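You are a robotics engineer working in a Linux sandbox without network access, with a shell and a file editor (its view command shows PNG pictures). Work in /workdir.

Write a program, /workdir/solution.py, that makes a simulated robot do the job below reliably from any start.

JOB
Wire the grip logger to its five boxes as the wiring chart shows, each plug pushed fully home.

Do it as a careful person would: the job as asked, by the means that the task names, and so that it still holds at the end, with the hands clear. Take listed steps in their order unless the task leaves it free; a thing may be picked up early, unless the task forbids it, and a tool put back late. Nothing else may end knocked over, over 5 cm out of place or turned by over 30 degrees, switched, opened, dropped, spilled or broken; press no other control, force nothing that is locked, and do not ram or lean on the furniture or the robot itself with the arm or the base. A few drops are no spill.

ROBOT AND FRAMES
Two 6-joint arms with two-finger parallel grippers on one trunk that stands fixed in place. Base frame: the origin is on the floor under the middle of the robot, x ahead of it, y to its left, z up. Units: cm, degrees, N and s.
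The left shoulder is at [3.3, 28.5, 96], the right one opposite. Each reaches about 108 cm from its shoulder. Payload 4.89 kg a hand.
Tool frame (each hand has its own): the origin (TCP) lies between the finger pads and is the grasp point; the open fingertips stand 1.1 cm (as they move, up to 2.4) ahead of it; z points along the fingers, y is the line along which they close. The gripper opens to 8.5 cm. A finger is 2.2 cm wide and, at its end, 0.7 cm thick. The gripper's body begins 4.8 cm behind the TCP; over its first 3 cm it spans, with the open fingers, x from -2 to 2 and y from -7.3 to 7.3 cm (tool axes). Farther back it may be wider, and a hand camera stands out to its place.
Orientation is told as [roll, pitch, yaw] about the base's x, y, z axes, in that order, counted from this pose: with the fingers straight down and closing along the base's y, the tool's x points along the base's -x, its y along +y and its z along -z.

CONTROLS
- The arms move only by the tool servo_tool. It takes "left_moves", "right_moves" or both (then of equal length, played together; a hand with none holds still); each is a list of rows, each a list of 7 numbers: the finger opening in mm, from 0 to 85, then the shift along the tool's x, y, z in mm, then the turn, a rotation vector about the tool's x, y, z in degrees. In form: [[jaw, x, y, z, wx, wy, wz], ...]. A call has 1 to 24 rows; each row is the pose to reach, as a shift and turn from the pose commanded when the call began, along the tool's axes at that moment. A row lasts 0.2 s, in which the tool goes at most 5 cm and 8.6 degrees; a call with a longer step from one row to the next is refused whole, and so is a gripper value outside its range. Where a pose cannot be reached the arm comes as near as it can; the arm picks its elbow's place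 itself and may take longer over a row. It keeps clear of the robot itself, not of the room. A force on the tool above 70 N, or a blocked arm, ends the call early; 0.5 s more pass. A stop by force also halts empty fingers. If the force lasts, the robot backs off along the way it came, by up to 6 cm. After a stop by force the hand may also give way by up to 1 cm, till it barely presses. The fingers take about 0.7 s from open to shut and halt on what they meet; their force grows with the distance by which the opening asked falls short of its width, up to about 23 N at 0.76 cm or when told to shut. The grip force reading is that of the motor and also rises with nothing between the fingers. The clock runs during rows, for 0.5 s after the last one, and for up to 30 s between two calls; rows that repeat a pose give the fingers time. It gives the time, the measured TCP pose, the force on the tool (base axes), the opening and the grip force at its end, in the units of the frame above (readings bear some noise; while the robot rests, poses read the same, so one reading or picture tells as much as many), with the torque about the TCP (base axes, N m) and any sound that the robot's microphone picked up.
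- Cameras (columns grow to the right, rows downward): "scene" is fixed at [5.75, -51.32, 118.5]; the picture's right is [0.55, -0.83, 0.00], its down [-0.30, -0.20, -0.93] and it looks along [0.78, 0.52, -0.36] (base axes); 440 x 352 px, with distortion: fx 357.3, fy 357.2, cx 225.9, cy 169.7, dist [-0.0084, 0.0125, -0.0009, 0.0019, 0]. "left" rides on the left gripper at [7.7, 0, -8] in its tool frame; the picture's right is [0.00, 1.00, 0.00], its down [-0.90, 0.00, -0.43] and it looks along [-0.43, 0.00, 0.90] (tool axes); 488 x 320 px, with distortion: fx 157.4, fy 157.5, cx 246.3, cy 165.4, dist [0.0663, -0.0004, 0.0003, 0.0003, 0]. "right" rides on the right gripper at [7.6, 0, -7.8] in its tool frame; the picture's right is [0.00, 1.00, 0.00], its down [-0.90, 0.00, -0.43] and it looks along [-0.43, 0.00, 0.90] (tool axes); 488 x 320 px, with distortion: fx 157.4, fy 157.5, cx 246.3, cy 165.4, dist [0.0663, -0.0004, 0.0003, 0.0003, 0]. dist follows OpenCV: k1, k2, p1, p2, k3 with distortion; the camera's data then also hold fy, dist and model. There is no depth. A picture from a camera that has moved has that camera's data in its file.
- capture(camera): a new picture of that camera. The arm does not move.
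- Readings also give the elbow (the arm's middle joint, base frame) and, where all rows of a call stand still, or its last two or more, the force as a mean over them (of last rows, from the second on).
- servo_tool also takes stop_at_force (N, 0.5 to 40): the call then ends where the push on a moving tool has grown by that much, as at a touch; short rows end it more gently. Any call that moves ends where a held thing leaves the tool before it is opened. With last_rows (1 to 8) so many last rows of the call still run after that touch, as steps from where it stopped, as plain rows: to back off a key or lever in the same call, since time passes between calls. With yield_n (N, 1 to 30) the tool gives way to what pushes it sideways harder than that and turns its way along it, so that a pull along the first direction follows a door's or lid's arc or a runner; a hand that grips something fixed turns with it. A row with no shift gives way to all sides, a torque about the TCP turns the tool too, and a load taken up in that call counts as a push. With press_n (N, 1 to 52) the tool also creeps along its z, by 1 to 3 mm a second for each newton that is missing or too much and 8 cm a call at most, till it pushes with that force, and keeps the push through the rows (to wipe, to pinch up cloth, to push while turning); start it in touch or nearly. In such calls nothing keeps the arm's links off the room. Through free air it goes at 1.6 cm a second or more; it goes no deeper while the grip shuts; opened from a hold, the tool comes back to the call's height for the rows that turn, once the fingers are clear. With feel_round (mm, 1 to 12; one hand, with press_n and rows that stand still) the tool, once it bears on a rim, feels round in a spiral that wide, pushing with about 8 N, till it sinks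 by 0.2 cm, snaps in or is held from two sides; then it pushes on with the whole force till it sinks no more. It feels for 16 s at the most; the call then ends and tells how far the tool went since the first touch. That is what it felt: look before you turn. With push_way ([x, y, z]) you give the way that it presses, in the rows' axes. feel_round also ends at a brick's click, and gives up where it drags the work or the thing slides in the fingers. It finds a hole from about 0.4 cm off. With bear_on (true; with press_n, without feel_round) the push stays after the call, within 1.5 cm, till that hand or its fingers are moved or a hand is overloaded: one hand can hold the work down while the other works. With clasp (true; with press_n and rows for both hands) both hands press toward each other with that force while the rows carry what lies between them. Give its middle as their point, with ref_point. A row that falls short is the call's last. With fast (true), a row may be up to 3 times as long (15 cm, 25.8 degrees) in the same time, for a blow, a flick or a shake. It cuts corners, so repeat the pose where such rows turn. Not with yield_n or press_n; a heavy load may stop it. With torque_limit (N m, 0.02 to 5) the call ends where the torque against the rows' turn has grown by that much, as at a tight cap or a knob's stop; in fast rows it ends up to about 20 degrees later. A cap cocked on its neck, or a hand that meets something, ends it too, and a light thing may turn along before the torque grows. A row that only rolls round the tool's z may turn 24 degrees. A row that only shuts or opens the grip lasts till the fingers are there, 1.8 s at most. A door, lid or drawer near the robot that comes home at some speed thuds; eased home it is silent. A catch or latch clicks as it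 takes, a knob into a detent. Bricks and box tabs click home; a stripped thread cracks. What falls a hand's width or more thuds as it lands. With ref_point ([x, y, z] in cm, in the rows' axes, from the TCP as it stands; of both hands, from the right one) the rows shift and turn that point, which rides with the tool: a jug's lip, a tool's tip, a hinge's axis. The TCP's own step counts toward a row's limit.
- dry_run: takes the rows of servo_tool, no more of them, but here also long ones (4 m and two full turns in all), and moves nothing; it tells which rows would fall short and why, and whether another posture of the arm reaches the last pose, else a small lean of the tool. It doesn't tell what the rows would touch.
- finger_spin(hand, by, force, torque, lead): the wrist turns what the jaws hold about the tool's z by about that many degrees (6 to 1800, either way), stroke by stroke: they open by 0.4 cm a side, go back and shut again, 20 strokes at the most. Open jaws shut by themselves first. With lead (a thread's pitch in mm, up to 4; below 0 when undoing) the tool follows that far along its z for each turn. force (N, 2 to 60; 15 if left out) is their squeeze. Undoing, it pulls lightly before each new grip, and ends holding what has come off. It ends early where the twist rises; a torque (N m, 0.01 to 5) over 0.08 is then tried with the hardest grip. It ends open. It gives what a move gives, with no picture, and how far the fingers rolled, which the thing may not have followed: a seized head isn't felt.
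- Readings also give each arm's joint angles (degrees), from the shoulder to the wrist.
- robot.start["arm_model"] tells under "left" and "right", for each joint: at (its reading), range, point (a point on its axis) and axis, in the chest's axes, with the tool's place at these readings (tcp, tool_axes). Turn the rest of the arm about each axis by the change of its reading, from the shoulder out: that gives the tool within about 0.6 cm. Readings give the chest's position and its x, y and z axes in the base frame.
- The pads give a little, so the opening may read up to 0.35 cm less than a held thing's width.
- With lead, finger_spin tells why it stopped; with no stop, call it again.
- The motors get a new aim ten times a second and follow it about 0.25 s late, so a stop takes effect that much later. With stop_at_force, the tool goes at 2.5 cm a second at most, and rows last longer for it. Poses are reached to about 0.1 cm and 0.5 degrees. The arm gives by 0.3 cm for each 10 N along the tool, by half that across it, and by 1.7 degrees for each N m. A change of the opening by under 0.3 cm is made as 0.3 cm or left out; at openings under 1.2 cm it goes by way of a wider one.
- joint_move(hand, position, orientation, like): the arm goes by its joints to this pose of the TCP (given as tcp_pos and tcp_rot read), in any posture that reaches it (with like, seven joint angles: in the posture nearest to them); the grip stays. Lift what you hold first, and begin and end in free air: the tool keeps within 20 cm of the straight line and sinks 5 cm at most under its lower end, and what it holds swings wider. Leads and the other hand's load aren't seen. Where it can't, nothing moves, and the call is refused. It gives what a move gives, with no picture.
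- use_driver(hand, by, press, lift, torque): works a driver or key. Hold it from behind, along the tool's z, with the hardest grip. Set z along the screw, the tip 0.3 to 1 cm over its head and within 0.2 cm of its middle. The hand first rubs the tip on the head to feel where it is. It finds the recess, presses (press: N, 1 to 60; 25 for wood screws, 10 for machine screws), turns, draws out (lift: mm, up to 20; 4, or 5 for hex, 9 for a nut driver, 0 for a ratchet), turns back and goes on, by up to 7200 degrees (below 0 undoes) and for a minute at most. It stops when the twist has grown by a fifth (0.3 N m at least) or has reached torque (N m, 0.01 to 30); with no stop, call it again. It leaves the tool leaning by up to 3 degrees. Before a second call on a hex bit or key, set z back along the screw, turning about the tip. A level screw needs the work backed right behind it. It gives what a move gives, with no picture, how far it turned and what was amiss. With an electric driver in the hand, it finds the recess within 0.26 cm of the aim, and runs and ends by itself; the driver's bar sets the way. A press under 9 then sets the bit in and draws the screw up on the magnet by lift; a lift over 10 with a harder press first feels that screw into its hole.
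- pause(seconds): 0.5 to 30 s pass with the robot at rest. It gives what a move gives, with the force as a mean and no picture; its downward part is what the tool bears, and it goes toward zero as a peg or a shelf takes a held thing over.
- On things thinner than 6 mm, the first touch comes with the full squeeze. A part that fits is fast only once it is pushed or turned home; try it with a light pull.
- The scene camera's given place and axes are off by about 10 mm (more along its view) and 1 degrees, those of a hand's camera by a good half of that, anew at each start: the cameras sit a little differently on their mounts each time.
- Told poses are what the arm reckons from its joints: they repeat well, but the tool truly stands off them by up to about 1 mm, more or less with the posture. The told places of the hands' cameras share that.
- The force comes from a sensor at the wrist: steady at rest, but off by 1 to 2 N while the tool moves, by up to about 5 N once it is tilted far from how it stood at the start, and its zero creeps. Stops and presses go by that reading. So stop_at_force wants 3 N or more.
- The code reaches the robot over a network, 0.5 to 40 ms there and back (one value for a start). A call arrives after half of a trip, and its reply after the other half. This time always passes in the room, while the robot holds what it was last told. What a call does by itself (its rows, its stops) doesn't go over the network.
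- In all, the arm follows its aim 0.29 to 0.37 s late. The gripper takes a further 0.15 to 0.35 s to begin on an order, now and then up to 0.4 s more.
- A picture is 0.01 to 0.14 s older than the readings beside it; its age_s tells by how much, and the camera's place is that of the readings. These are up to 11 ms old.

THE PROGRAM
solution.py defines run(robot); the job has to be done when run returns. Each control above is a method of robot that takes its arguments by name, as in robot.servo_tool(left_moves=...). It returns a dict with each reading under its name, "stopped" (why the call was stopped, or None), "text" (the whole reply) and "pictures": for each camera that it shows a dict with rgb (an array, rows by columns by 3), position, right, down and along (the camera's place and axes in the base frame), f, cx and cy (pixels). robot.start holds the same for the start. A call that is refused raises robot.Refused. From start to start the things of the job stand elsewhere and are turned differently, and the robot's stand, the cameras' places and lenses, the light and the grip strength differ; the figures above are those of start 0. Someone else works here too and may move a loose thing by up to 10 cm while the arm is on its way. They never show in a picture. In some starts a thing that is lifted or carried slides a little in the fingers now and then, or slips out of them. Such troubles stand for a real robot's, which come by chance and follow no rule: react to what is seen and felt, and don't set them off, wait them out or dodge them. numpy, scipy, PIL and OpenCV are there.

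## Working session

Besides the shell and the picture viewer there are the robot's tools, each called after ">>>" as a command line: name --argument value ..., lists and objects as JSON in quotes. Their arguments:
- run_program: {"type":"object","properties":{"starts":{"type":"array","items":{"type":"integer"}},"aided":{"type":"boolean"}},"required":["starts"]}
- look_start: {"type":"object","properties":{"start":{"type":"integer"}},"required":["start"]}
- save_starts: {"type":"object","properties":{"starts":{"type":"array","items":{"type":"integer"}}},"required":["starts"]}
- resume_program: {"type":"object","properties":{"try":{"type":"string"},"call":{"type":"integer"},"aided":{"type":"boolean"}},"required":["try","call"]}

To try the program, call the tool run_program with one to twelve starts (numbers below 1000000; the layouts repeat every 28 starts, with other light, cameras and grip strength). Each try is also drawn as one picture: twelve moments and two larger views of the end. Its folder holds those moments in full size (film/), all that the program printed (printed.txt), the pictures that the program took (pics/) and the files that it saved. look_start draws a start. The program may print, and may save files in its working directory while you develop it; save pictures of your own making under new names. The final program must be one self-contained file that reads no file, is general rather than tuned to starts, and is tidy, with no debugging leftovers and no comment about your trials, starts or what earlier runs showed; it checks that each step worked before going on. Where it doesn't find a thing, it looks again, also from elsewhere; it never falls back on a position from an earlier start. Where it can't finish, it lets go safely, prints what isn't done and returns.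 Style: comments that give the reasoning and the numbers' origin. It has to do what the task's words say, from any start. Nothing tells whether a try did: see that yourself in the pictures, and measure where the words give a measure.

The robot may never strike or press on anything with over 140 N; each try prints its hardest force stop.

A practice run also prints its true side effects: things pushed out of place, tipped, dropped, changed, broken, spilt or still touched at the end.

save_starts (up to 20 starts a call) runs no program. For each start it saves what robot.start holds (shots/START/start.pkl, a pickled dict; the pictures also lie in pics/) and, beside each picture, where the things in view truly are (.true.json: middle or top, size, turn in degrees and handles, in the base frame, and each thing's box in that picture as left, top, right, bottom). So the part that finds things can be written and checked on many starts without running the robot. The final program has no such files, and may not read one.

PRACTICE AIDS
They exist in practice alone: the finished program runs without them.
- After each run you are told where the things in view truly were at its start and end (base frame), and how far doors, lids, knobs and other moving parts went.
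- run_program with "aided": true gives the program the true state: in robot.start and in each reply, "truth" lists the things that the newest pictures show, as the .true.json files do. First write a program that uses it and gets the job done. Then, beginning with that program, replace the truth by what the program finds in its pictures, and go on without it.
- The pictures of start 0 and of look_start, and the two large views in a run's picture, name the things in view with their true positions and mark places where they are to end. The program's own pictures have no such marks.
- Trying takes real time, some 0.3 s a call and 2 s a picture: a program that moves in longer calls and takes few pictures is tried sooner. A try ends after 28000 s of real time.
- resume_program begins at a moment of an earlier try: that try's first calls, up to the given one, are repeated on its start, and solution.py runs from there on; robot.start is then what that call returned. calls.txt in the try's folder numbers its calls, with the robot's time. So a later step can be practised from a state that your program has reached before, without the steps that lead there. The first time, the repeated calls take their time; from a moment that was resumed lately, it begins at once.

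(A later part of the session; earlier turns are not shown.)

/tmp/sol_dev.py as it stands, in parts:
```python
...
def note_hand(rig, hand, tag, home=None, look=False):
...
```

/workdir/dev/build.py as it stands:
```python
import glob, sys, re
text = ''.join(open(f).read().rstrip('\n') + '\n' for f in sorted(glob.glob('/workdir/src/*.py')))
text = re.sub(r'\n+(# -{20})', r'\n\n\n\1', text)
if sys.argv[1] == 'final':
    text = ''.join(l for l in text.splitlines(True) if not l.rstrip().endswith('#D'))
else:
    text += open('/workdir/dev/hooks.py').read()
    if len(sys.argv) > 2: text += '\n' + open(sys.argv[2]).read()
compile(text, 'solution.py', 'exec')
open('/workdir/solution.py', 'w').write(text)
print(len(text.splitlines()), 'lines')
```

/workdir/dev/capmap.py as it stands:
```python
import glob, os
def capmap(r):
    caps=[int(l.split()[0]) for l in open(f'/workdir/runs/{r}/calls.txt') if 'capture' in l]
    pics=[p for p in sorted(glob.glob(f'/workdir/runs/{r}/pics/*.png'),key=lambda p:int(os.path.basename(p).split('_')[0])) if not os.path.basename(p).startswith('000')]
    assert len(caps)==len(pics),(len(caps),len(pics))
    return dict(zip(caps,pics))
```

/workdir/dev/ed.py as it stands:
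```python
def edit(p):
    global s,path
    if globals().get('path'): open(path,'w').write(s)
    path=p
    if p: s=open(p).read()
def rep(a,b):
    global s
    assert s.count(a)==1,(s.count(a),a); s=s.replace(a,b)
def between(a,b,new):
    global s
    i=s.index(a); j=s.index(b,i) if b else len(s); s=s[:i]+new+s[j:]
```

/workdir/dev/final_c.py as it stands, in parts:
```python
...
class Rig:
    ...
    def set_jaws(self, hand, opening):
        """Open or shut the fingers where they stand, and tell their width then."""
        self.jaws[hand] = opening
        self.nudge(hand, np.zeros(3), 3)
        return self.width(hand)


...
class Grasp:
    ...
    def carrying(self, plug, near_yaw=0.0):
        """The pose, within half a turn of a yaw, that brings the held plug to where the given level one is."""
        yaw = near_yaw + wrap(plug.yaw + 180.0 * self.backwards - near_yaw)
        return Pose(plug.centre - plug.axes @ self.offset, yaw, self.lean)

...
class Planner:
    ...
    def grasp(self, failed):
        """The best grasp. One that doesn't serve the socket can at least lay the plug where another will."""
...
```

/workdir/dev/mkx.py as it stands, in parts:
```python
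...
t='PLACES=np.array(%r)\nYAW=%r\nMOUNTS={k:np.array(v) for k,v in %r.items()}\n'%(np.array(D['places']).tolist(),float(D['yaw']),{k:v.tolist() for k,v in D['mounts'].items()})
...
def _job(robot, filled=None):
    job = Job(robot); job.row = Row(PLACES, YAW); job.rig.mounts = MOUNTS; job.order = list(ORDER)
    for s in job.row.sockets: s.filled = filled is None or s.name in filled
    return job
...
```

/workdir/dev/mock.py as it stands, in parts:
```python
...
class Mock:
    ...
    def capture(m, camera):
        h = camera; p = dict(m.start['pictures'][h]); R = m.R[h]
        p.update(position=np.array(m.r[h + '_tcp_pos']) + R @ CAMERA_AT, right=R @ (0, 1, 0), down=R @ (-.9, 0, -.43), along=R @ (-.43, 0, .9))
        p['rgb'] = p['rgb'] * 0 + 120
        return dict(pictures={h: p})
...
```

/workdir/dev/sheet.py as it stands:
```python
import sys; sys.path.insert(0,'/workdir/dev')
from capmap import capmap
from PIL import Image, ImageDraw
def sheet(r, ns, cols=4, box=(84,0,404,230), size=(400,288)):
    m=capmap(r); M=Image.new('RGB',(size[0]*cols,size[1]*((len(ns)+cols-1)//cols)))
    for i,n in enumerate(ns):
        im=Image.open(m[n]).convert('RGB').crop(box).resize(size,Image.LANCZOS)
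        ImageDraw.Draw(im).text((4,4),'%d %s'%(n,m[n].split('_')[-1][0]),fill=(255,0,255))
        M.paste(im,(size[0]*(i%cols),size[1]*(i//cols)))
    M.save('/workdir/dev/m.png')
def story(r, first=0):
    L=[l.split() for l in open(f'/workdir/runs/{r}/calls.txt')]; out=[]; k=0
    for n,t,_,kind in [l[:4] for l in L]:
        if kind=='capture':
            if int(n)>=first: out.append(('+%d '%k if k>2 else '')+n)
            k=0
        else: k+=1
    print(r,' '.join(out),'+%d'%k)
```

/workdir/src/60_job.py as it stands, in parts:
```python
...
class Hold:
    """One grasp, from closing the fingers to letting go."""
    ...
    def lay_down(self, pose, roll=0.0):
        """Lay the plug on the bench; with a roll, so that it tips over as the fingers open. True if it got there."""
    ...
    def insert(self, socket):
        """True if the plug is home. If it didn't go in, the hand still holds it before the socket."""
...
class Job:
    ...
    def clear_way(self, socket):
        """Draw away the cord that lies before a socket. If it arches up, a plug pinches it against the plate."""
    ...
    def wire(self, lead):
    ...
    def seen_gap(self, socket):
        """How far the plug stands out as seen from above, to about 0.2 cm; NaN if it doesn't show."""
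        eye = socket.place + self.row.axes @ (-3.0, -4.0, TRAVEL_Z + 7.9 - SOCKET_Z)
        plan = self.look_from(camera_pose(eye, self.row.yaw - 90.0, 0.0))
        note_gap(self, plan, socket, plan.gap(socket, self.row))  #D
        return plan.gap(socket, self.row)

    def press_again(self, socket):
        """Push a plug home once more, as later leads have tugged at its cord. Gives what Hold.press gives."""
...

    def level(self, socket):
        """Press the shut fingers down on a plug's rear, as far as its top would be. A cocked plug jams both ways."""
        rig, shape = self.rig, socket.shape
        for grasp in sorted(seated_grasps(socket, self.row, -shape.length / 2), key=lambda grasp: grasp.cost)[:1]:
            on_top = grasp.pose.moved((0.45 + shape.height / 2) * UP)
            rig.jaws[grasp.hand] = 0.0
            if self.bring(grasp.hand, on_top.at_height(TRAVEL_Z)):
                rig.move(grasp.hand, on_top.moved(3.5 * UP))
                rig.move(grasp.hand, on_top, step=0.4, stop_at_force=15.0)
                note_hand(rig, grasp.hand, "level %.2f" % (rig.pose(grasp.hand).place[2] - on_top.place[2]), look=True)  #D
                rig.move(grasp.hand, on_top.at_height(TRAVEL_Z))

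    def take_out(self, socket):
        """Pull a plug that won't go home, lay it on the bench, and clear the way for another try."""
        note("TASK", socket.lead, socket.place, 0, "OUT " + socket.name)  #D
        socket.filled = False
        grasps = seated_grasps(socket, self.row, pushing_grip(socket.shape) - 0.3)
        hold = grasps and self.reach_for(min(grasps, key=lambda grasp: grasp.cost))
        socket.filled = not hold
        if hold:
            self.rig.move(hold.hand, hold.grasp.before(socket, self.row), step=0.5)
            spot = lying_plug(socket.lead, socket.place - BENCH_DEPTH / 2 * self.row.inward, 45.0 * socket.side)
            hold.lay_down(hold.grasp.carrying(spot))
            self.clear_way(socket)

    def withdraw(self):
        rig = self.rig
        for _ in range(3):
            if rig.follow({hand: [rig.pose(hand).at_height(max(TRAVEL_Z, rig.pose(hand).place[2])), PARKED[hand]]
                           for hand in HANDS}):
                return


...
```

View /workdir/dev/m2.png

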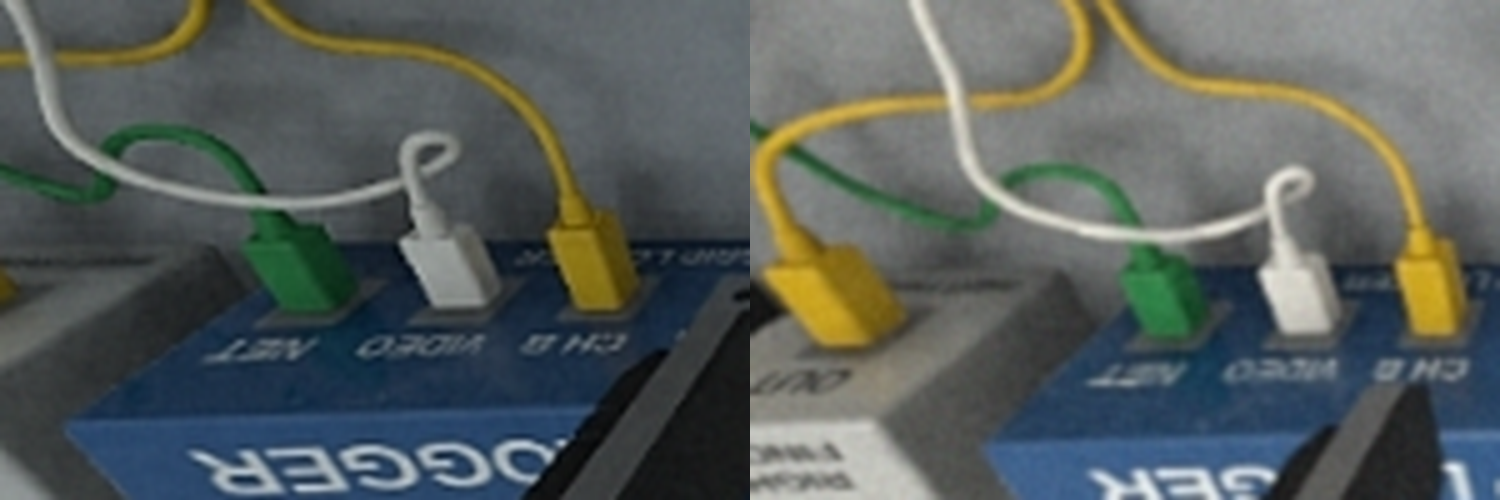

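```bash
cd /workdir && python3 - <<'E'
import sys; sys.path.insert(0,'dev')
import ed
ed.edit('src/60_job.py')
ed.between('    def level(self, socket):','    def take_out(self, socket):','')
ed.edit(None)
E
cat > dev/x_level.py <<'E'
_aim = Hold.aim_for
def _aim2(self, force, yielding=False):
    _aim(self, force, yielding); note_hand(self.rig, self.hand, 'aim %.0f' % force, look=True)
Hold.aim_for = _aim2
_cl = Hold.closes_to
def _cl2(self, opening):
    note_hand(self.rig, self.hand, 'preclose', look=True)
    r = _cl(self, opening); note_hand(self.rig, self.hand, 'closed', look=True); return r
Hold.closes_to = _cl2
_lg = Hold.let_go
def _lg2(self, opening):
    self.rig.set_jaws(self.hand, opening); note_hand(self.rig, self.hand, 'opened', look=True)
    _lg(self, opening); note_hand(self.rig, self.hand, 'up', look=True)
Hold.let_go = _lg2
def _run(robot):
    job = _job(robot); job.hand = 'right'
    S = {s.name: s for s in job.row.sockets}
    print(job.press_again(S['NET']))
    c = robot.capture(camera='right')
    print([(t['name'][0], t['centre'], t['yaw'], t['tilt']) for t in c['truth'] if t['name'].endswith('plug') and t['centre'][1] < -9])
E
python3 dev/mkx.py 040_start320 dev/x_level.py
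```

```text
1866 lines
```

>>> resume_program --try "040_start320" --call 487 --aided true

```text
start 320: the program ran to its end; ended at 895 s after 41 calls; force stops 0; side effects: none; picture: runs/043_start320/film.png
truly, at the start (base frame, cm): black lead middle [80.3, 6.6, 74.2]; black plug middle [71.1, 3.1, 74.6], turned 76.0 degrees; black plug middle [73.9, 14.1, 74.6], turned 76.0 degrees; red lead middle [81.7, 25.7, 74.3]; red plug middle [73.2, 20.9, 74.7], turned 97.0 degrees; red plug middle [71.7, 32.2, 74.7], turned 97.0 degrees; yellow lead middle [77.6, -11.9, 74.3]; yellow plug middle [66.7, -13.8, 74.7], turned 68.0 degrees; yellow plug middle [71.0, -3.2, 74.7], turned 68.0 degrees; white lead middle [82.4, -43.7, 74.3]; white plug middle [81.3, -48.8, 74.5], turned 110.0 degrees; white plug middle [77.4, -38.1, 74.5], turned 110.0 degrees; green lead middle [77.5, -28.8, 74.3]; green plug middle [66.7, -31.5, 74.6], turned 53.0 degrees; green plug middle [75.0, -20.3, 74.6], turned 42.0 degrees
truly, at the end (base frame, cm): black lead middle [76.9, 13.3, 75.9]; black plug middle [85.1, 1.8, 77.6], turned -90.0 degrees; black plug middle [85.0, 24.5, 77.6], turned -89.0 degrees; red lead middle [75.7, 4.4, 75.5]; red plug middle [85.9, -2.6, 77.6], turned -90.0 degrees; red plug middle [85.9, 12.5, 77.6], turned -89.0 degrees; yellow lead middle [76.4, -16.5, 75.3]; yellow plug middle [85.9, -25.5, 77.6], turned -91.0 degrees; yellow plug middle [85.9, -7.0, 77.6], turned -90.0 degrees; white lead middle [79.7, -22.6, 76.2]; white plug middle [85.1, -35.5, 77.6], turned -90.0 degrees; white plug middle [85.0, -11.4, 77.6], turned -90.0 degrees; green lead middle [80.4, -29.9, 76.4]; green plug middle [85.1, -45.4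, 77.6], turned -94.0 degrees; green plug middle [85.3, -15.8, 77.6], turned -90.0 degrees; wiring chart middle [110.1, -10.5, 87.3], turned -91.0 degrees
0.09797463795124933
[('y', [85.9, -25.5, 77.6], -91.0, 90), ('w', [85.1, -35.5, 77.6], -90.0, 90), ('w', [85.0, -11.4, 77.6], -90.0, 90), ('g', [85.1, -45.4, 77.6], -94.0, 90), ('g', [85.3, -15.8, 77.6], -90.0, 90)]
```

```bash
cd /workdir; cat runs/043_start320/dev.txt
```

```text
  859 c0 TASK green [ 86.47 -15.81  77.59] 0 AGAIN NET
  864 c3     down [ 81.93 -15.73  79.57] F [ 0.3 -0.1  2.2] w 2.59  
  864 c4     preclose [ 81.93 -15.73  79.57] F [ 0.3 -0.1  2.2] w 2.59   v0 TRUE green [ 85.15 -15.8   77.5 ] off [ 3.22 -0.06 -2.07] dyaw 0 pitch 4
  866 c5     soft 0.13 4.3 0.95
  866 c6     closed [ 81.96 -15.79  79.49] F [-0.1  1.5  0.8] w 1.08   v1 TRUE green [ 85.15 -15.8   77.5 ] off [ 3.19 -0.01 -1.99] dyaw 1 pitch 2
  868 c8     aim 24 [ 82.52 -15.72  79.46] F [-6.8  2.4  1. ] w 1.08   v2 TRUE green [ 85.15 -15.8   77.5 ] off [ 2.63 -0.08 -1.96] dyaw 1 pitch 2
  870 c10     aim 24 [ 82.68 -15.56  79.47] F [-16.7   4.1   3.2] w 1.87   v3 TRUE green [ 85.25 -15.9   77.6 ] off [ 2.57 -0.35 -1.87] dyaw 2 pitch 1
  871 c12     aim 24 [ 82.71 -15.67  79.47] F [-25.5  -0.5   4.1] w 1.15   v4 TRUE green [ 85.25 -15.8   77.6 ] off [ 2.54 -0.13 -1.87] dyaw -0 pitch 1
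  871 c12     push 0.06 25.4 1.15 3 [ 0.  -2.   3.3]
  871 c13     pressed [ 82.71 -15.67  79.47] F [-25.5  -0.5   4.1] w 1.15   v5 TRUE green [ 85.25 -15.8   77.6 ] off [ 2.54 -0.13 -1.87] dyaw -0 pitch 1
  871 c14     STOP stopped in row 3 (right hand): the held thing left the tool; the commanded pose is now the measured one
  873 c15     aim 0 [ 82.72 -15.81  79.61] F [-1.   0.5  0.2] w 1.51 stopped in row 3 (right hand): the held thing left  v6 TRUE green [ 85.15 -15.8   77.6 ] off [ 2.43  0.   -2.01] dyaw -1 pitch 0
  875 c17     opened [ 82.72 -15.81  79.61] F [-0.4  0.6  0.4] w 2.65   v7 TRUE green [ 85.15 -15.8   77.6 ] off [ 2.43  0.   -2.01] dyaw -0 pitch 0
  878 c20     up [ 82.73 -15.8   87.97] F [-0.1  1.2 -1. ] w 2.65   v8
  882 c23     down [ 81.9  -15.83  79.41] F [0.1 0.1 0.8] w 2.65  
  882 c24     preclose [ 81.9  -15.83  79.41] F [0.1 0.1 0.8] w 2.65   v9 TRUE green [ 85.15 -15.8   77.6 ] off [ 3.25  0.03 -1.81] dyaw 0 pitch 0
  884 c25     soft 0.13 4.9 0.95
  884 c26     closed [ 81.85 -15.77  79.42] F [-1.8  1.9  0.4] w 1.08   v10 TRUE green [ 85.15 -15.8   77.6 ] off [ 3.3  -0.04 -1.82] dyaw 1 pitch 0
  885 c28     aim 24 [ 82.3  -15.71  79.35] F [-9.4  2.7 -0.1] w 1.04   v11 TRUE green [ 85.15 -15.8   77.6 ] off [ 2.85 -0.1  -1.75] dyaw 1 pitch 0
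  886 c30     aim 24 [ 82.64 -15.67  79.31] F [-16.5   2.7   1. ] w 1.08   v12 TRUE green [ 85.25 -15.8   77.6 ] off [ 2.61 -0.14 -1.71] dyaw -0 pitch 1
  888 c32     aim 24 [ 82.67 -15.7   79.29] F [-27.1   4.3   0.5] w 0.88   v13 TRUE green [ 85.25 -15.8   77.6 ] off [ 2.58 -0.1  -1.69] dyaw -0 pitch 1
  888 c32     push 0.1 25.3 0.88 3 [-0.   2.4  0.1]
  888 c33     pressed [ 82.67 -15.7   79.29] F [-27.1   4.3   0.5] w 0.88   v14 TRUE green [ 85.25 -15.8   77.6 ] off [ 2.58 -0.11 -1.69] dyaw 1 pitch 0
  890 c35     aim 0 [ 82.56 -15.74  79.32] F [-4.2  1.5  0.4] w 0.88   v15 TRUE green [ 85.25 -15.8   77.6 ] off [ 2.69 -0.06 -1.72] dyaw 0 pitch 0
  892 c37     opened [ 82.71 -15.73  79.45] F [-0.1  0.4 -0.2] w 2.59   v16 TRUE green [ 85.25 -15.8   77.6 ] off [ 2.54 -0.07 -1.85] dyaw 0 pitch 0
  895 c40     up [ 82.67 -15.75  88.05] F [ 0.1  1.4 -0.2] w 2.59   v17
```

```bash
cd /workdir && python3 - <<'E'
import sys; sys.path.insert(0,'dev')
import ed
ed.edit('src/60_job.py')
ed.rep('''            hold.lay_down(hold.grasp.carrying(spot))
            self.clear_way(socket)
''','''            if not hold.lay_down(hold.grasp.carrying(spot)):
                # The fingers may have slid off the plug and left it in the socket.
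                self.press_again(socket)
        if not socket.filled:
            self.clear_way(socket)
''')
ed.edit(None)
E
diff -r dev/src_v8 src
cat > dev/x_out.py <<'E'
def _run(robot):
    job = _job(robot); job.hand = 'right'
    S = {s.name: s for s in job.row.sockets}
    job.take_out(S['LEFT FINGER'])
    job.wire('red')
    print(job.press_again(S['LEFT FINGER']), job.press_again(S['CH A']), job.seen_gap(S['LEFT FINGER']))
    job.withdraw()
E
python3 dev/mkx.py 041_start333 dev/x_out.py
```

```text
diff -r dev/src_v8/10_head.py src/10_head.py
107a108
>     blocked: bool = False     # a plug has failed to go home here
diff -r dev/src_v8/60_job.py src/60_job.py
206c206,208
<         if not (self.carry(before, CARRY_Z) and rig.move(hand, before, step=0.5, stop_at_force=10.0)):
---
>         # A cord may arch 9 cm high. Carried low, the fingers sweep it ahead of them and against the plate.
>         height = TRAVEL_Z if socket.blocked else CARRY_Z
>         if not (self.carry(before, height) and rig.move(hand, before, step=0.5, stop_at_force=10.0)):
518a521
>         socket.blocked = True
593c596,599
<             hold.lay_down(hold.grasp.carrying(spot))
---
>             if not hold.lay_down(hold.grasp.carrying(spot)):
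>                 # The fingers may have slid off the plug and left it in the socket.
>                 self.press_again(socket)
>         if not socket.filled:
1856 lines
```

>>> resume_program --try "041_start333" --call 705

```text
start 333: the program ran to its end; ended at 1537 s after 78 calls; force stops 0; side effects: none; picture: runs/044_start333/film.png
truly, at the start (base frame, cm): black lead middle [74.8, 12.8, 74.7]; black plug middle [67.9, 5.3, 74.6], turned 96.0 degrees; black plug middle [66.7, 16.6, 74.6], turned 96.0 degrees; red lead middle [78.8, 43.8, 74.3]; red plug middle [71.5, 35.4, 74.7], turned 108.0 degrees; red plug middle [67.9, 46.2, 74.7], turned 108.0 degrees; yellow lead middle [82.3, 0.6, 74.3]; yellow plug middle [74.2, -4.2, 74.7], turned 82.0 degrees; yellow plug middle [75.8, 7.1, 74.7], turned 82.0 degrees; white lead middle [78.7, -29.2, 74.2]; white plug middle [75.0, -38.4, 74.5], turned 122.0 degrees; white plug middle [68.9, -28.7, 74.5], turned 122.0 degrees; green lead middle [80.6, -15.0, 74.2]; green plug middle [73.4, -21.5, 74.6], turned 96.0 degrees; green plug middle [72.2, -10.1, 74.6], turned 96.0 degrees
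truly, at the end (base frame, cm): black lead middle [77.4, 24.1, 77.6]; black plug middle [85.1, 11.8, 77.6], turned 107.0 degrees; black plug middle [85.1, 34.5, 77.6], turned -90.0 degrees; red lead middle [74.9, 15.1, 75.8]; red plug middle [85.9, 7.4, 77.6], turned -91.0 degrees; red plug middle [85.9, 22.5, 77.6], turned -90.0 degrees; yellow lead middle [76.6, -6.8, 75.4]; yellow plug middle [85.9, -15.5, 77.6], turned -90.0 degrees; yellow plug middle [85.9, 2.9, 77.6], turned -89.0 degrees; white lead middle [76.3, -13.4, 75.6]; white plug middle [85.0, -25.5, 77.6], turned -90.0 degrees; white plug middle [85.0, -1.5, 77.6], turned -90.0 degrees; green lead middle [77.2, -20.7, 75.5]; green plug middle [85.2, -35.6, 77.6], turned -90.0 degrees; green plug middle [85.2, -5.8, 77.6], turned -90.0 degrees
0.11743293022263868 0.1138539086031051 -0.023091875811967606
```

```bash
cd /workdir; cat runs/044_start333/dev.txt | cut -c1-170
```

```text
 1403 c0 TASK red [86.45 22.41 77.58] 0 OUT LEFT FINGER
 1411 c3     down [84.03 22.31 79.66] F [-1.4  1.3  0.5] w 2.57  
 1413 c4     soft -0.01 0.6 1.6
 1414 c5     step 1.28 1.51 18.6
 1415 c6     step 0.96 1.51 19.1
 1416 c8     shut [84.01 22.37 79.66] F [-3.5  2.7  0.6] w 1.51   v0
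 1419 c9 lay [73.   21.77 76.83] 45 0.0
 1424 c10     carried [71.21 19.97 79.31] F [-1.6  0.9  0.3] w 1.51  
 1427 c12     laid [73.   21.81 76.83] F [-1.8  0.7  1.8] w 1.51   v1
 1434 c18   stock v3 r(73,23,65)0.87
 1434 c18 TASK red [73.39 22.55 74.75] 65 LEFT FINGER
 1447 c24   stock v5 r(73,23,65)0.91
 1447 c24   measure v4 n3 m0.71/0.91 p0 l0.00
 1447 c24 pick L yaw66 t6 a-0.4 D | -0.4:2^ 0.5:2^ 1.5:2 -1.8:5^ -3.0:10 2.9:3
 1458 c27     down [73.05 22.03 76.99] F [-1.5  0.6  0.6] w 2.59  
 1460 c28     soft -0.01 0.1 1.6
 1462 c29     step 1.28 1.49 15.8
 1463 c30     step 0.96 1.49 15.6
 1464 c32     shut [73.05 22.03 77.  ] F [-1.5  0.7  1. ] w 1.49   v7
 1475 c33     carried [80.51 22.44 82.36] F [-1.5  1.2  0.3] w 1.51  
 1477 c35     before [80.47 22.38 79.81] F [-1.7  1.3 -0.2] w 1.51   v8
 1486 c43     push -0.09 24.0 1.51 8 [0.   4.39 4.2 ]
 1488 c45     pull 0 -4.6
 1489 c46     push -0.11 26.1 1.51 1 [0.   2.99 4.8 ]
 1496 c51     push -0.1 23.4 1.49 2 [-0.   -0.21  2.7 ]
 1500 c54 SEATED
 1500 c54 TASK red [86.45 22.41 77.58] 0 AGAIN LEFT FINGER
 1504 c57     down [81.58 22.43 79.5 ] F [-1.3  0.3  0.4] w 2.48  
 1506 c58     soft 0.05 0.0 0.95
 1509 c61     push 0.12 21.8 1.0 3 [0.   0.49 2.6 ]
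 1509 c62     pressed [82.23 22.43 79.54] F [-23.3   1.2   3.2] w 1.0   v9
 1514 c65 TASK red [86.43  7.32 77.57] 0 AGAIN CH A
 1521 c68     down [81.48  7.33 79.56] F [-1.5  0.3  0.2] w 2.59  
 1523 c69     soft 0.05 0.1 0.95
 1525 c71     push 0.11 22.0 1.0 2 [0.   2.09 3.7 ]
 1525 c72     pressed [82.22  7.27 79.59] F [-23.4   2.7   4. ] w 1.0   v10
 1532 c77 gap LEFT FINGER v11 m0.55 short -0.02 aside 0.11 true None
```

```bash
cd /workdir && python3 dev/build.py final && cp solution.py dev/final_d.py && rm -rf dev/src_v9 && cp -r src dev/src_v9 && diff dev/final_c.py solution.py; grep -n "note(\|note_\|#D\|truth\|open(" solution.py; python3 -c "import solution"; md5sum solution.py
```

```text
1720 lines
107a108
>     blocked: bool = False     # a plug has failed to go home here
1320c1321,1323
<         if not (self.carry(before, CARRY_Z) and rig.move(hand, before, step=0.5, stop_at_force=10.0)):
---
>         # A cord may arch 9 cm high. Carried low, the fingers sweep it ahead of them and against the plate.
>         height = TRAVEL_Z if socket.blocked else CARRY_Z
>         if not (self.carry(before, height) and rig.move(hand, before, step=0.5, stop_at_force=10.0)):
1616a1620
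>         socket.blocked = True
1686c1690,1693
<             hold.lay_down(hold.grasp.carrying(spot))
---
>             if not hold.lay_down(hold.grasp.carrying(spot)):
>                 # The fingers may have slid off the plug and left it in the socket.
>                 self.press_again(socket)
>         if not socket.filled:
4eb10ac7ce49c5989a1fb6d09c99c169  solution.py
```

>>> run_program --starts '[348,353,354,355,356,357,358,359,360,361,362,363]'

```text
start 348: the program ran to its end; ended at 958 s after 525 calls; force stops 0; side effects: none; picture: runs/045_start348/film.png
truly, at the start (base frame, cm): black lead middle [80.3, 6.5, 74.2]; black plug middle [71.1, 3.1, 74.6], turned 76.0 degrees; black plug middle [73.9, 14.1, 74.6], turned 76.0 degrees; red lead middle [81.7, 25.7, 74.3]; red plug middle [73.2, 20.9, 74.7], turned 97.0 degrees; red plug middle [71.7, 32.2, 74.7], turned 97.0 degrees; yellow lead middle [77.6, -12.0, 74.3]; yellow plug middle [66.7, -13.8, 74.7], turned 68.0 degrees; yellow plug middle [71.0, -3.2, 74.7], turned 68.0 degrees; white lead middle [82.4, -43.8, 74.3]; white plug middle [81.3, -48.8, 74.5], turned 110.0 degrees; white plug middle [77.3, -38.1, 74.5], turned 110.0 degrees; green lead middle [77.5, -28.8, 74.3]; green plug middle [66.7, -31.5, 74.6], turned 53.0 degrees; green plug middle [74.9, -20.3, 74.6], turned 42.0 degrees
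truly, at the end (base frame, cm): black lead middle [76.8, 13.2, 75.8]; black plug middle [85.0, 1.7, 77.6], turned -88.0 degrees; black plug middle [85.1, 24.4, 77.6], turned -89.0 degrees; red lead middle [75.7, 4.4, 75.5]; red plug middle [85.9, -2.6, 77.6], turned -90.0 degrees; red plug middle [85.9, 12.4, 77.6], turned -89.0 degrees; yellow lead middle [76.5, -16.6, 75.3]; yellow plug middle [85.9, -25.5, 77.6], turned -90.0 degrees; yellow plug middle [85.9, -7.1, 77.6], turned -89.0 degrees; white lead middle [77.1, -24.0, 75.6]; white plug middle [85.0, -35.5, 77.6], turned -90.0 degrees; white plug middle [85.0, -11.4, 77.6], turned -90.0 degrees; green lead middle [80.0, -29.9, 76.7]; green plug middle [85.2, -45.5, 77.6], turned -90.0 degrees; green plug middle [85.2, -15.8, 77.6], turned -90.0 degrees
All ten plugs are home.

start 353: the program ran to its end; ended at 966 s after 521 calls; force stops 0; side effects: none; picture: runs/045_start353/film.png
truly, at the start (base frame, cm): black lead middle [82.2, 13.1, 74.2]; black plug middle [79.5, 8.5, 74.6], turned 108.0 degrees; black plug middle [75.9, 19.3, 74.6], turned 108.0 degrees; red lead middle [85.8, 41.6, 74.3]; red plug middle [78.4, 33.3, 74.7], turned 108.0 degrees; red plug middle [74.9, 44.2, 74.7], turned 108.0 degrees; yellow lead middle [79.7, -3.5, 74.3]; yellow plug middle [72.0, -11.3, 74.7], turned 104.0 degrees; yellow plug middle [69.3, -0.2, 74.7], turned 104.0 degrees; white lead middle [82.8, -40.8, 74.3]; white plug middle [82.6, -53.1, 74.5], turned 117.0 degrees; white plug middle [77.3, -43.0, 74.6], turned 118.0 degrees; green lead middle [76.8, -19.5, 74.2]; green plug middle [71.7, -27.7, 74.6], turned 112.0 degrees; green plug middle [67.5, -17.1, 74.6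], turned 112.0 degrees
truly, at the end (base frame, cm): black lead middle [77.3, 17.6, 75.7]; black plug middle [85.1, 6.7, 77.6], turned -88.0 degrees; black plug middle [85.1, 29.5, 77.6], turned -90.0 degrees; red lead middle [75.3, 9.9, 75.5]; red plug middle [85.9, 2.4, 77.6], turned -90.0 degrees; red plug middle [85.9, 17.4, 77.6], turned -89.0 degrees; yellow lead middle [76.4, -11.6, 75.3]; yellow plug middle [85.9, -20.5, 77.6], turned -90.0 degrees; yellow plug middle [85.9, -2.1, 77.6], turned -89.0 degrees; white lead middle [75.6, -18.9, 75.4]; white plug middle [85.0, -30.5, 77.6], turned -90.0 degrees; white plug middle [85.0, -6.4, 77.6], turned -91.0 degrees; green lead middle [77.1, -25.7, 75.2]; green plug middle [85.2, -40.5, 77.6], turned -90.0 degrees; green plug middle [85.2, -10.8, 77.6], turned -90.0 degrees
All ten plugs are home.

start 354: the program ran to its end; ended at 1029 s after 544 calls; force stops 0; side effects: none; picture: runs/045_start354/film.png
truly, at the start (base frame, cm): black lead middle [77.5, 8.0, 74.2]; black plug middle [71.7, -0.1, 74.6], turned 109.0 degrees; black plug middle [67.9, 10.7, 74.6], turned 109.0 degrees; red lead middle [81.7, 23.3, 74.3]; red plug middle [72.6, 16.8, 74.7], turned 95.0 degrees; red plug middle [71.7, 28.2, 74.7], turned 95.0 degrees; yellow lead middle [82.6, -9.6, 74.6]; yellow plug middle [75.2, -13.1, 74.7], turned 67.0 degrees; yellow plug middle [79.6, -2.6, 74.7], turned 67.0 degrees; white lead middle [82.8, -43.8, 74.3]; white plug middle [82.9, -54.9, 74.5], turned 116.0 degrees; white plug middle [77.4, -44.4, 75.0], turned 113.0 degrees; green lead middle [78.1, -23.1, 74.2]; green plug middle [73.1, -31.4, 74.6], turned 113.0 degrees; green plug middle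 [68.6, -20.9, 74.6], turned 113.0 degrees
truly, at the end (base frame, cm): black lead middle [76.7, 13.1, 75.5]; black plug middle [85.0, 1.7, 77.6], turned -88.0 degrees; black plug middle [85.0, 24.4, 77.6], turned -87.0 degrees; red lead middle [75.4, 4.8, 75.4]; red plug middle [85.9, -2.6, 77.6], turned -89.0 degrees; red plug middle [85.9, 12.5, 77.6], turned -89.0 degrees; yellow lead middle [79.1, -12.6, 76.2]; yellow plug middle [85.9, -25.5, 77.6], turned -90.0 degrees; yellow plug middle [85.9, -7.0, 77.6], turned -89.0 degrees; white lead middle [75.6, -24.1, 75.6]; white plug middle [85.1, -35.5, 77.6], turned -90.0 degrees; white plug middle [85.0, -11.4, 77.6], turned -90.0 degrees; green lead middle [78.0, -30.5, 76.3]; green plug middle [85.3, -45.5, 77.6], turned -90.0 degrees; green plug middle [85.3, -15.8, 77.6], turned -90.0 degrees
All ten plugs are home.

start 355: the program ran to its end; ended at 1461 s after 821 calls; force stops 0; side effects: none; picture: runs/045_start355/film.png
truly, at the start (base frame, cm): black lead middle [78.2, 16.6, 74.2]; black plug middle [73.4, 7.9, 74.6], turned 116.0 degrees; black plug middle [68.4, 18.1, 74.6], turned 116.0 degrees; red lead middle [82.8, 28.9, 75.6]; red plug middle [81.7, 23.1, 74.7], turned 79.0 degrees; red plug middle [78.9, 34.4, 74.9], turned 104.0 degrees; yellow lead middle [80.0, -8.1, 74.3]; yellow plug middle [69.0, -9.1, 74.7], turned 64.0 degrees; yellow plug middle [74.1, 1.1, 74.7], turned 64.0 degrees; white lead middle [74.7, -36.3, 74.2]; white plug middle [67.1, -42.5, 74.5], turned 94.0 degrees; white plug middle [66.3, -31.1, 74.5], turned 94.0 degrees; green lead middle [82.7, -21.2, 74.5]; green plug middle [82.6, -28.1, 74.6], turned 106.0 degrees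; green plug middle [79.5, -17.1, 74.6], turned 106.0 degrees
truly, at the end (base frame, cm): black lead middle [78.8, 16.7, 78.0]; black plug middle [85.1, 6.8, 77.6], turned -90.0 degrees; black plug middle [85.1, 29.5, 77.6], turned -90.0 degrees; red lead middle [81.2, 11.5, 76.8]; red plug middle [85.9, 2.4, 77.6], turned -90.0 degrees; red plug middle [85.9, 17.5, 77.6], turned -90.0 degrees; yellow lead middle [76.7, -11.7, 75.3]; yellow plug middle [85.9, -20.5, 77.6], turned -90.0 degrees; yellow plug middle [85.9, -2.1, 77.6], turned -89.0 degrees; white lead middle [75.6, -18.7, 75.5]; white plug middle [85.0, -30.6, 77.6], turned -90.0 degrees; white plug middle [85.0, -6.4, 77.6], turned -91.0 degrees; green lead middle [80.5, -29.4, 76.8]; green plug middle [85.2, -40.6, 77.7], turned -90.0 degrees; green plug middle [85.2, -10.8, 77.6], turned -90.0 degrees
All ten plugs are home.

start 356: the program ran to its end; ended at 983 s after 592 calls; force stops 0; side effects: none; picture: runs/045_start356/film.png
truly, at the start (base frame, cm): black lead middle [81.8, 23.2, 74.2]; black plug middle [75.4, 18.4, 74.6], turned 88.0 degrees; black plug middle [75.8, 29.8, 74.6], turned 88.0 degrees; red lead middle [78.1, 38.2, 74.3]; red plug middle [67.5, 34.5, 74.7], turned 79.0 degrees; red plug middle [69.8, 45.7, 74.7], turned 79.0 degrees; yellow lead middle [78.3, 6.7, 74.3]; yellow plug middle [69.6, 0.1, 74.7], turned 96.0 degrees; yellow plug middle [68.5, 11.4, 74.7], turned 96.0 degrees; white lead middle [81.7, -28.1, 74.4]; white plug middle [80.5, -38.0, 74.5], turned 121.0 degrees; white plug middle [73.7, -26.4, 74.5], turned 113.0 degrees; green lead middle [81.9, -10.8, 74.5]; green plug middle [82.0, -17.1, 74.6], turned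 118.0 degrees; green plug middle [76.5, -7.0, 74.6], turned 118.0 degrees
truly, at the end (base frame, cm): black lead middle [77.0, 28.2, 75.4]; black plug middle [85.1, 16.8, 77.6], turned -90.0 degrees; black plug middle [85.1, 39.5, 77.6], turned -90.0 degrees; red lead middle [75.3, 19.8, 75.5]; red plug middle [85.9, 12.4, 77.6], turned -90.0 degrees; red plug middle [85.9, 27.5, 77.6], turned -90.0 degrees; yellow lead middle [76.4, -1.5, 75.4]; yellow plug middle [85.9, -10.5, 77.6], turned -90.0 degrees; yellow plug middle [85.9, 8.0, 77.6], turned -89.0 degrees; white lead middle [76.0, -8.5, 75.7]; white plug middle [85.1, -20.5, 77.6], turned -90.0 degrees; white plug middle [85.0, 3.6, 77.6], turned -90.0 degrees; green lead middle [78.3, -19.3, 76.0]; green plug middle [85.2, -30.5, 77.6], turned -90.0 degrees; green plug middle [85.3, -0.8, 77.6], turned -90.0 degrees
All ten plugs are home.

start 357: the program ran to its end; ended at 1287 s after 669 calls; force stops 0; side effects: none; picture: runs/045_start357/film.png
truly, at the start (base frame, cm): black lead middle [73.4, 5.8, 74.3]; black plug middle [65.5, -0.3, 74.6], turned 91.0 degrees; black plug middle [65.3, 11.1, 74.6], turned 91.0 degrees; red lead middle [78.3, 31.7, 74.3]; red plug middle [69.4, 25.1, 74.7], turned 96.0 degrees; red plug middle [68.2, 36.4, 74.7], turned 96.0 degrees; yellow lead middle [76.8, -3.7, 74.3]; yellow plug middle [66.8, -8.0, 74.7], turned 82.0 degrees; yellow plug middle [68.4, 3.3, 74.7], turned 82.0 degrees; white lead middle [81.6, -37.1, 74.2]; white plug middle [77.4, -42.1, 74.5], turned 107.0 degrees; white plug middle [74.1, -31.2, 74.5], turned 107.0 degrees; green lead middle [82.2, -20.3, 75.0]; green plug middle [82.7, -25.6, 74.6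], turned 121.0 degrees; green plug middle [76.9, -15.8, 74.6], turned 121.0 degrees
truly, at the end (base frame, cm): black lead middle [80.1, 11.5, 76.2]; black plug middle [85.0, 6.6, 77.6], turned -86.0 degrees; black plug middle [85.1, 29.4, 77.6], turned -87.0 degrees; red lead middle [75.3, 9.8, 75.5]; red plug middle [85.9, 2.4, 77.6], turned -91.0 degrees; red plug middle [85.9, 17.4, 77.6], turned -89.0 degrees; yellow lead middle [76.4, -10.7, 75.2]; yellow plug middle [85.9, -20.5, 77.6], turned -90.0 degrees; yellow plug middle [85.9, -2.0, 77.6], turned -91.0 degrees; white lead middle [76.8, -18.6, 75.7]; white plug middle [85.0, -30.5, 77.6], turned -90.0 degrees; white plug middle [85.0, -6.4, 77.6], turned -90.0 degrees; green lead middle [81.0, -27.2, 77.2]; green plug middle [85.2, -40.5, 77.6], turned -90.0 degrees; green plug middle [85.2, -10.8, 77.6], turned -90.0 degrees
All ten plugs are home.

start 358: the program ran to its end; ended at 952 s after 532 calls; force stops 0; side effects: none; picture: runs/045_start358/film.png
truly, at the start (base frame, cm): black lead middle [81.5, 13.7, 74.2]; black plug middle [77.0, 5.4, 74.6], turned 119.0 degrees; black plug middle [71.4, 15.3, 74.6], turned 119.0 degrees; red lead middle [83.2, 31.5, 74.3]; red plug middle [75.7, 34.3, 74.7], turned 59.0 degrees; red plug middle [81.6, 44.1, 74.7], turned 59.0 degrees; yellow lead middle [82.4, -4.8, 74.3]; yellow plug middle [75.9, -11.6, 74.7], turned 95.0 degrees; yellow plug middle [74.9, -0.3, 74.7], turned 95.0 degrees; white lead middle [77.2, -45.1, 74.2]; white plug middle [67.6, -47.5, 74.5], turned 69.0 degrees; white plug middle [71.8, -36.9, 74.5], turned 69.0 degrees; green lead middle [80.6, -24.9, 74.2]; green plug middle [73.1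, -30.6, 74.6], turned 90.0 degrees; green plug middle [72.5, -19.2, 74.6], turned 91.0 degrees
truly, at the end (base frame, cm): black lead middle [76.6, 18.2, 75.3]; black plug middle [85.1, 6.8, 77.6], turned -90.0 degrees; black plug middle [85.0, 29.4, 77.6], turned -87.0 degrees; red lead middle [76.6, 9.1, 75.7]; red plug middle [85.9, 2.4, 77.6], turned -89.0 degrees; red plug middle [85.9, 17.5, 77.6], turned -90.0 degrees; yellow lead middle [76.3, -11.2, 75.5]; yellow plug middle [85.9, -20.5, 77.6], turned -90.0 degrees; yellow plug middle [85.9, -2.0, 77.6], turned -90.0 degrees; white lead middle [76.3, -18.3, 75.6]; white plug middle [85.0, -30.5, 77.6], turned -91.0 degrees; white plug middle [85.0, -6.4, 77.6], turned -90.0 degrees; green lead middle [77.5, -25.6, 75.2]; green plug middle [85.3, -40.5, 77.6], turned -90.0 degrees; green plug middle [85.2, -10.8, 77.6], turned -91.0 degrees
All ten plugs are home.

start 359: the program ran to its end; ended at 1366 s after 745 calls; force stops 0; side effects: none; picture: runs/045_start359/film.png
truly, at the start (base frame, cm): black lead middle [76.6, 2.5, 74.6]; black plug middle [70.1, -7.0, 74.6], turned 88.0 degrees; black plug middle [70.2, 4.3, 75.1], turned 87.0 degrees; red lead middle [81.2, 23.4, 74.3]; red plug middle [71.3, 18.2, 74.7], turned 87.0 degrees; red plug middle [71.9, 29.6, 74.7], turned 87.0 degrees; yellow lead middle [82.3, -8.8, 74.3]; yellow plug middle [73.6, -12.0, 74.7], turned 58.0 degrees; yellow plug middle [79.6, -2.3, 74.7], turned 58.0 degrees; white lead middle [76.3, -41.7, 74.2]; white plug middle [70.1, -49.3, 74.5], turned 105.0 degrees; white plug middle [67.1, -38.3, 74.5], turned 105.0 degrees; green lead middle [75.3, -28.0, 74.2]; green plug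 middle [67.1, -33.1, 74.6], turned 86.0 degrees; green plug middle [67.8, -21.8, 74.6], turned 86.0 degrees
truly, at the end (base frame, cm): black lead middle [78.9, 16.6, 75.8]; black plug middle [85.0, 1.7, 77.6], turned -87.0 degrees; red lead middle [75.4, 4.9, 75.4]; red plug middle [85.9, -2.6, 77.6], turned -89.0 degrees; red plug middle [85.9, 12.5, 77.6], turned -89.0 degrees; yellow lead middle [77.7, -15.2, 75.8]; yellow plug middle [85.9, -25.5, 77.6], turned -91.0 degrees; yellow plug middle [85.9, -7.0, 77.6], turned -90.0 degrees; white lead middle [76.3, -23.3, 75.5]; white plug middle [85.1, -35.5, 77.6], turned -90.0 degrees; white plug middle [85.0, -11.4, 77.6], turned -90.0 degrees; green lead middle [77.1, -30.7, 75.4]; green plug middle [85.3, -45.5, 77.6], turned -90.0 degrees; green plug middle [85.3, -15.8, 77.6], turned -90.0 degrees
All ten plugs are home.

start 360: the program ran to its end; ended at 1027 s after 567 calls; force stops 1, the hardest at 70 N; side effects: none; picture: runs/045_start360/film.png
truly, at the start (base frame, cm): black lead middle [76.8, 12.1, 74.4]; black plug middle [67.9, 4.3, 74.6], turned 62.0 degrees; black plug middle [72.4, 17.9, 74.9], turned 41.0 degrees; red lead middle [89.1, 44.8, 74.3]; red plug middle [79.5, 39.1, 74.7], turned 90.0 degrees; red plug middle [79.4, 50.5, 74.7], turned 90.0 degrees; yellow lead middle [85.6, -4.1, 78.4]; yellow plug middle [78.5, -4.1, 74.7], turned 76.0 degrees; yellow plug middle [81.2, 7.0, 74.7], turned 76.0 degrees; white lead middle [81.7, -40.4, 74.2]; white plug middle [73.8, -46.2, 74.5], turned 91.0 degrees; white plug middle [73.6, -34.8, 74.5], turned 91.0 degrees; green lead middle [77.3, -15.2, 74.2]; green plug middle [68.5, -19.3, 74.6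], turned 79.0 degrees; green plug middle [70.6, -8.1, 74.6], turned 79.0 degrees
truly, at the end (base frame, cm): black lead middle [78.0, 24.0, 75.7]; black plug middle [85.1, 11.8, 77.6], turned -90.0 degrees; black plug middle [85.1, 34.4, 77.6], turned -87.0 degrees; red lead middle [74.9, 15.3, 75.5]; red plug middle [85.9, 7.4, 77.6], turned -90.0 degrees; red plug middle [85.9, 22.5, 77.6], turned -90.0 degrees; yellow lead middle [80.9, -6.3, 78.1]; yellow plug middle [85.9, -15.5, 77.6], turned -90.0 degrees; yellow plug middle [85.9, 2.9, 77.6], turned 79.0 degrees; white lead middle [76.4, -13.4, 75.5]; white plug middle [85.0, -25.6, 77.6], turned -90.0 degrees; white plug middle [85.0, -1.4, 77.6], turned -89.0 degrees; green lead middle [77.2, -20.8, 75.2]; green plug middle [85.2, -35.5, 77.6], turned -90.0 degrees; green plug middle [85.2, -5.8, 77.6], turned -90.0 degrees
All ten plugs are home.

start 361: the program ran to its end; ended at 990 s after 542 calls; force stops 0; side effects: none; picture: runs/045_start361/film.png
truly, at the start (base frame, cm): black lead middle [74.8, 12.8, 74.7]; black plug middle [67.9, 5.3, 74.6], turned 96.0 degrees; black plug middle [66.7, 16.6, 74.6], turned 96.0 degrees; red lead middle [78.8, 43.8, 74.3]; red plug middle [71.5, 35.4, 74.7], turned 108.0 degrees; red plug middle [67.9, 46.2, 74.7], turned 108.0 degrees; yellow lead middle [82.3, 0.6, 74.3]; yellow plug middle [74.2, -4.2, 74.7], turned 82.0 degrees; yellow plug middle [75.8, 7.1, 74.7], turned 82.0 degrees; white lead middle [78.7, -29.2, 74.2]; white plug middle [75.0, -38.4, 74.5], turned 122.0 degrees; white plug middle [68.9, -28.7, 74.5], turned 122.0 degrees; green lead middle [80.6, -15.0, 74.2]; green plug middle [73.4, -21.5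, 74.6], turned 96.0 degrees; green plug middle [72.2, -10.1, 74.6], turned 96.0 degrees
truly, at the end (base frame, cm): black lead middle [76.5, 23.2, 75.7]; black plug middle [85.1, 11.8, 77.6], turned -90.0 degrees; red lead middle [75.3, 14.8, 75.5]; red plug middle [85.9, 7.4, 77.6], turned -90.0 degrees; red plug middle [85.9, 22.5, 77.6], turned -90.0 degrees; yellow lead middle [76.7, -6.7, 75.4]; yellow plug middle [85.9, -15.5, 77.6], turned -90.0 degrees; yellow plug middle [85.9, 3.0, 77.6], turned -90.0 degrees; white lead middle [76.1, -13.5, 75.5]; white plug middle [85.0, -25.6, 77.6], turned -90.0 degrees; white plug middle [85.0, -1.4, 77.6], turned -90.0 degrees; green lead middle [77.2, -20.7, 75.4]; green plug middle [85.2, -35.5, 77.6], turned -90.0 degrees; green plug middle [85.3, -5.9, 77.6], turned -90.0 degrees
All ten plugs are home.

start 362: the program ran to its end; ended at 1592 s after 879 calls; force stops 0; side effects: none; picture: runs/045_start362/film.png
truly, at the start (base frame, cm): black lead middle [77.8, -7.8, 74.2]; black plug middle [69.3, -12.8, 74.6], turned 85.0 degrees; black plug middle [70.2, -1.5, 74.6], turned 85.0 degrees; red lead middle [83.1, 18.5, 74.3]; red plug middle [76.3, 12.0, 74.7], turned 97.0 degrees; red plug middle [75.0, 23.3, 74.7], turned 97.0 degrees; yellow lead middle [85.4, -8.2, 78.0]; yellow plug middle [80.1, -18.8, 74.7], turned 106.0 degrees; yellow plug middle [77.0, -7.9, 74.7], turned 106.0 degrees; white lead middle [78.9, -50.9, 74.2]; white plug middle [70.3, -55.8, 74.5], turned 84.0 degrees; white plug middle [71.5, -44.5, 74.5], turned 84.0 degrees; green lead middle [78.5, -28.3, 74.2]; green plug middle [74.0, -36.9, 74.6], turned 117.0 degrees; green plug middle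 [68.9, -26.7, 74.6], turned 117.0 degrees
truly, at the end (base frame, cm): black lead middle [76.8, 6.2, 75.5]; black plug middle [85.0, -3.3, 77.6], turned -87.0 degrees; black plug middle [85.1, 19.5, 77.6], turned -90.0 degrees; red lead middle [75.5, 0.1, 75.7]; red plug middle [85.9, -7.6, 77.6], turned -90.0 degrees; red plug middle [85.9, 7.5, 77.6], turned -90.0 degrees; yellow lead middle [78.7, -20.4, 76.1]; yellow plug middle [85.9, -30.5, 77.6], turned -90.0 degrees; yellow plug middle [85.9, -12.0, 77.6], turned -91.0 degrees; white lead middle [76.0, -29.2, 75.7]; white plug middle [85.1, -40.5, 77.6], turned -90.0 degrees; white plug middle [85.1, -16.4, 77.6], turned -90.0 degrees; green lead middle [76.1, -35.2, 75.8]; green plug middle [85.3, -50.5, 77.6], turned -90.0 degrees; green plug middle [85.3, -20.8, 77.6], turned -90.0 degrees
All ten plugs are home.

start 363: the program ran to its end; ended at 984 s after 533 calls; force stops 0; side effects: none; picture: runs/045_start363/film.png
truly, at the start (base frame, cm): black lead middle [79.6, 18.8, 74.2]; black plug middle [70.7, 14.4, 74.6], turned 81.0 degrees; black plug middle [72.4, 25.7, 74.6], turned 81.0 degrees; red lead middle [86.7, 43.0, 74.3]; red plug middle [81.0, 33.5, 74.7], turned 118.0 degrees; red plug middle [75.5, 43.5, 74.7], turned 119.0 degrees; yellow lead middle [84.8, 2.4, 77.7]; yellow plug middle [79.6, -8.2, 74.7], turned 114.0 degrees; yellow plug middle [74.8, 2.0, 74.7], turned 115.0 degrees; white lead middle [75.3, -37.4, 74.2]; white plug middle [70.5, -46.0, 74.5], turned 115.0 degrees; white plug middle [65.6, -35.7, 74.5], turned 115.0 degrees; green lead middle [79.8, -7.5, 74.2]; green plug middle [73.3, -14.7, 74.6], turned 102.0 degrees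; green plug middle [70.8, -3.6, 74.6], turned 103.0 degrees
truly, at the end (base frame, cm): black lead middle [77.0, 17.8, 75.3]; black plug middle [85.0, 6.7, 77.6], turned -87.0 degrees; black plug middle [85.1, 29.5, 77.6], turned -90.0 degrees; red lead middle [75.4, 9.8, 75.4]; red plug middle [85.9, 2.4, 77.6], turned -90.0 degrees; red plug middle [85.9, 17.4, 77.6], turned -89.0 degrees; yellow lead middle [76.9, -10.8, 79.0]; yellow plug middle [85.9, -20.5, 77.6], turned -90.0 degrees; yellow plug middle [85.9, -2.1, 77.6], turned -89.0 degrees; white lead middle [76.4, -18.3, 75.5]; white plug middle [85.0, -30.6, 77.6], turned -90.0 degrees; white plug middle [85.0, -6.4, 77.6], turned -90.0 degrees; green lead middle [76.4, -25.3, 75.2]; green plug middle [85.2, -40.5, 77.6], turned -91.0 degrees; green plug middle [85.2, -10.8, 77.6], turned -91.0 degrees
All ten plugs are home.
```

```bash
cd /workdir; for r in 359 361 360; do ls runs/045_start$r/film | tr '\n' ' '; echo; done; python3 -c "
import sys; sys.path.insert(0,'dev')
from sheet import *
for r in (359,360,361): story('045_start%d'%r)
from PIL import Image
print(Image.open('runs/045_start359/film.png').size)"; grep -v "servo_tool$\|capture$" runs/045_start360/calls.txt | head; cat runs/045_start360/printed.txt
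```

```text
00_0s.png 01_70s.png 02_113s.png 03_153s.png 04_226s.png 05_316s.png 06_459s.png 07_631s.png 08_866s.png 09_1019s.png 10_1196s.png 11_1366s.png 
00_0s.png 01_56s.png 02_102s.png 03_137s.png 04_177s.png 05_234s.png 06_329s.png 07_412s.png 08_520s.png 09_642s.png 10_882s.png 11_990s.png 
00_0s.png 01_55s.png 02_105s.png 03_137s.png 04_177s.png 05_221s.png 06_320s.png 07_402s.png 08_515s.png 09_647s.png 10_898s.png 11_1027s.png 
045_start359 2 3 5 6 8 9 11 12 14 15 17 18 20 21 23 25 27 29 +26 56 58 60 62 +26 89 91 93 95 +12 108 110 112 114 +32 147 149 151 +12 164 166 168 170 +28 199 201 203 205 +12 218 220 222 224 +32 257 259 261 263 +24 288 290 292 294 296 298 300 +24 325 327 329 331 333 335 337 339 341 343 345 347 349 351 353 355 357 359 +12 372 374 376 378 380 382 384 386 388 390 392 394 396 398 400 402 404 406 +12 419 421 423 425 427 429 431 433 435 437 439 441 443 445 447 449 +31 481 483 485 487 +121 609 612 614 616 +129
045_start360 2 3 5 6 8 9 11 12 14 15 17 18 20 21 23 25 27 29 +12 42 44 46 48 +30 79 81 83 85 +38 124 126 128 130 +12 143 145 147 149 +32 182 184 186 188 +12 201 204 206 208 +31 240 242 244 246 +26 273 275 277 279 +29 309 311 313 315 +26 342 344 346 348 +26 375 377 379 381 +12 394 396 398 400 +30 431 433 435 437 +130
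045_start361 2 3 5 6 8 9 11 12 14 15 17 18 20 21 23 25 27 29 +29 59 61 63 65 +27 93 95 97 99 +12 112 114 116 118 +29 148 151 153 +7 161 163 165 167 +29 197 199 201 203 +12 216 218 220 222 +26 249 251 253 255 +27 283 285 287 289 +12 302 304 306 308 +26 335 337 339 341 +32 374 376 378 380 +30 411 413 415 417 +125
(1280, 1000)
All ten plugs are home.
```

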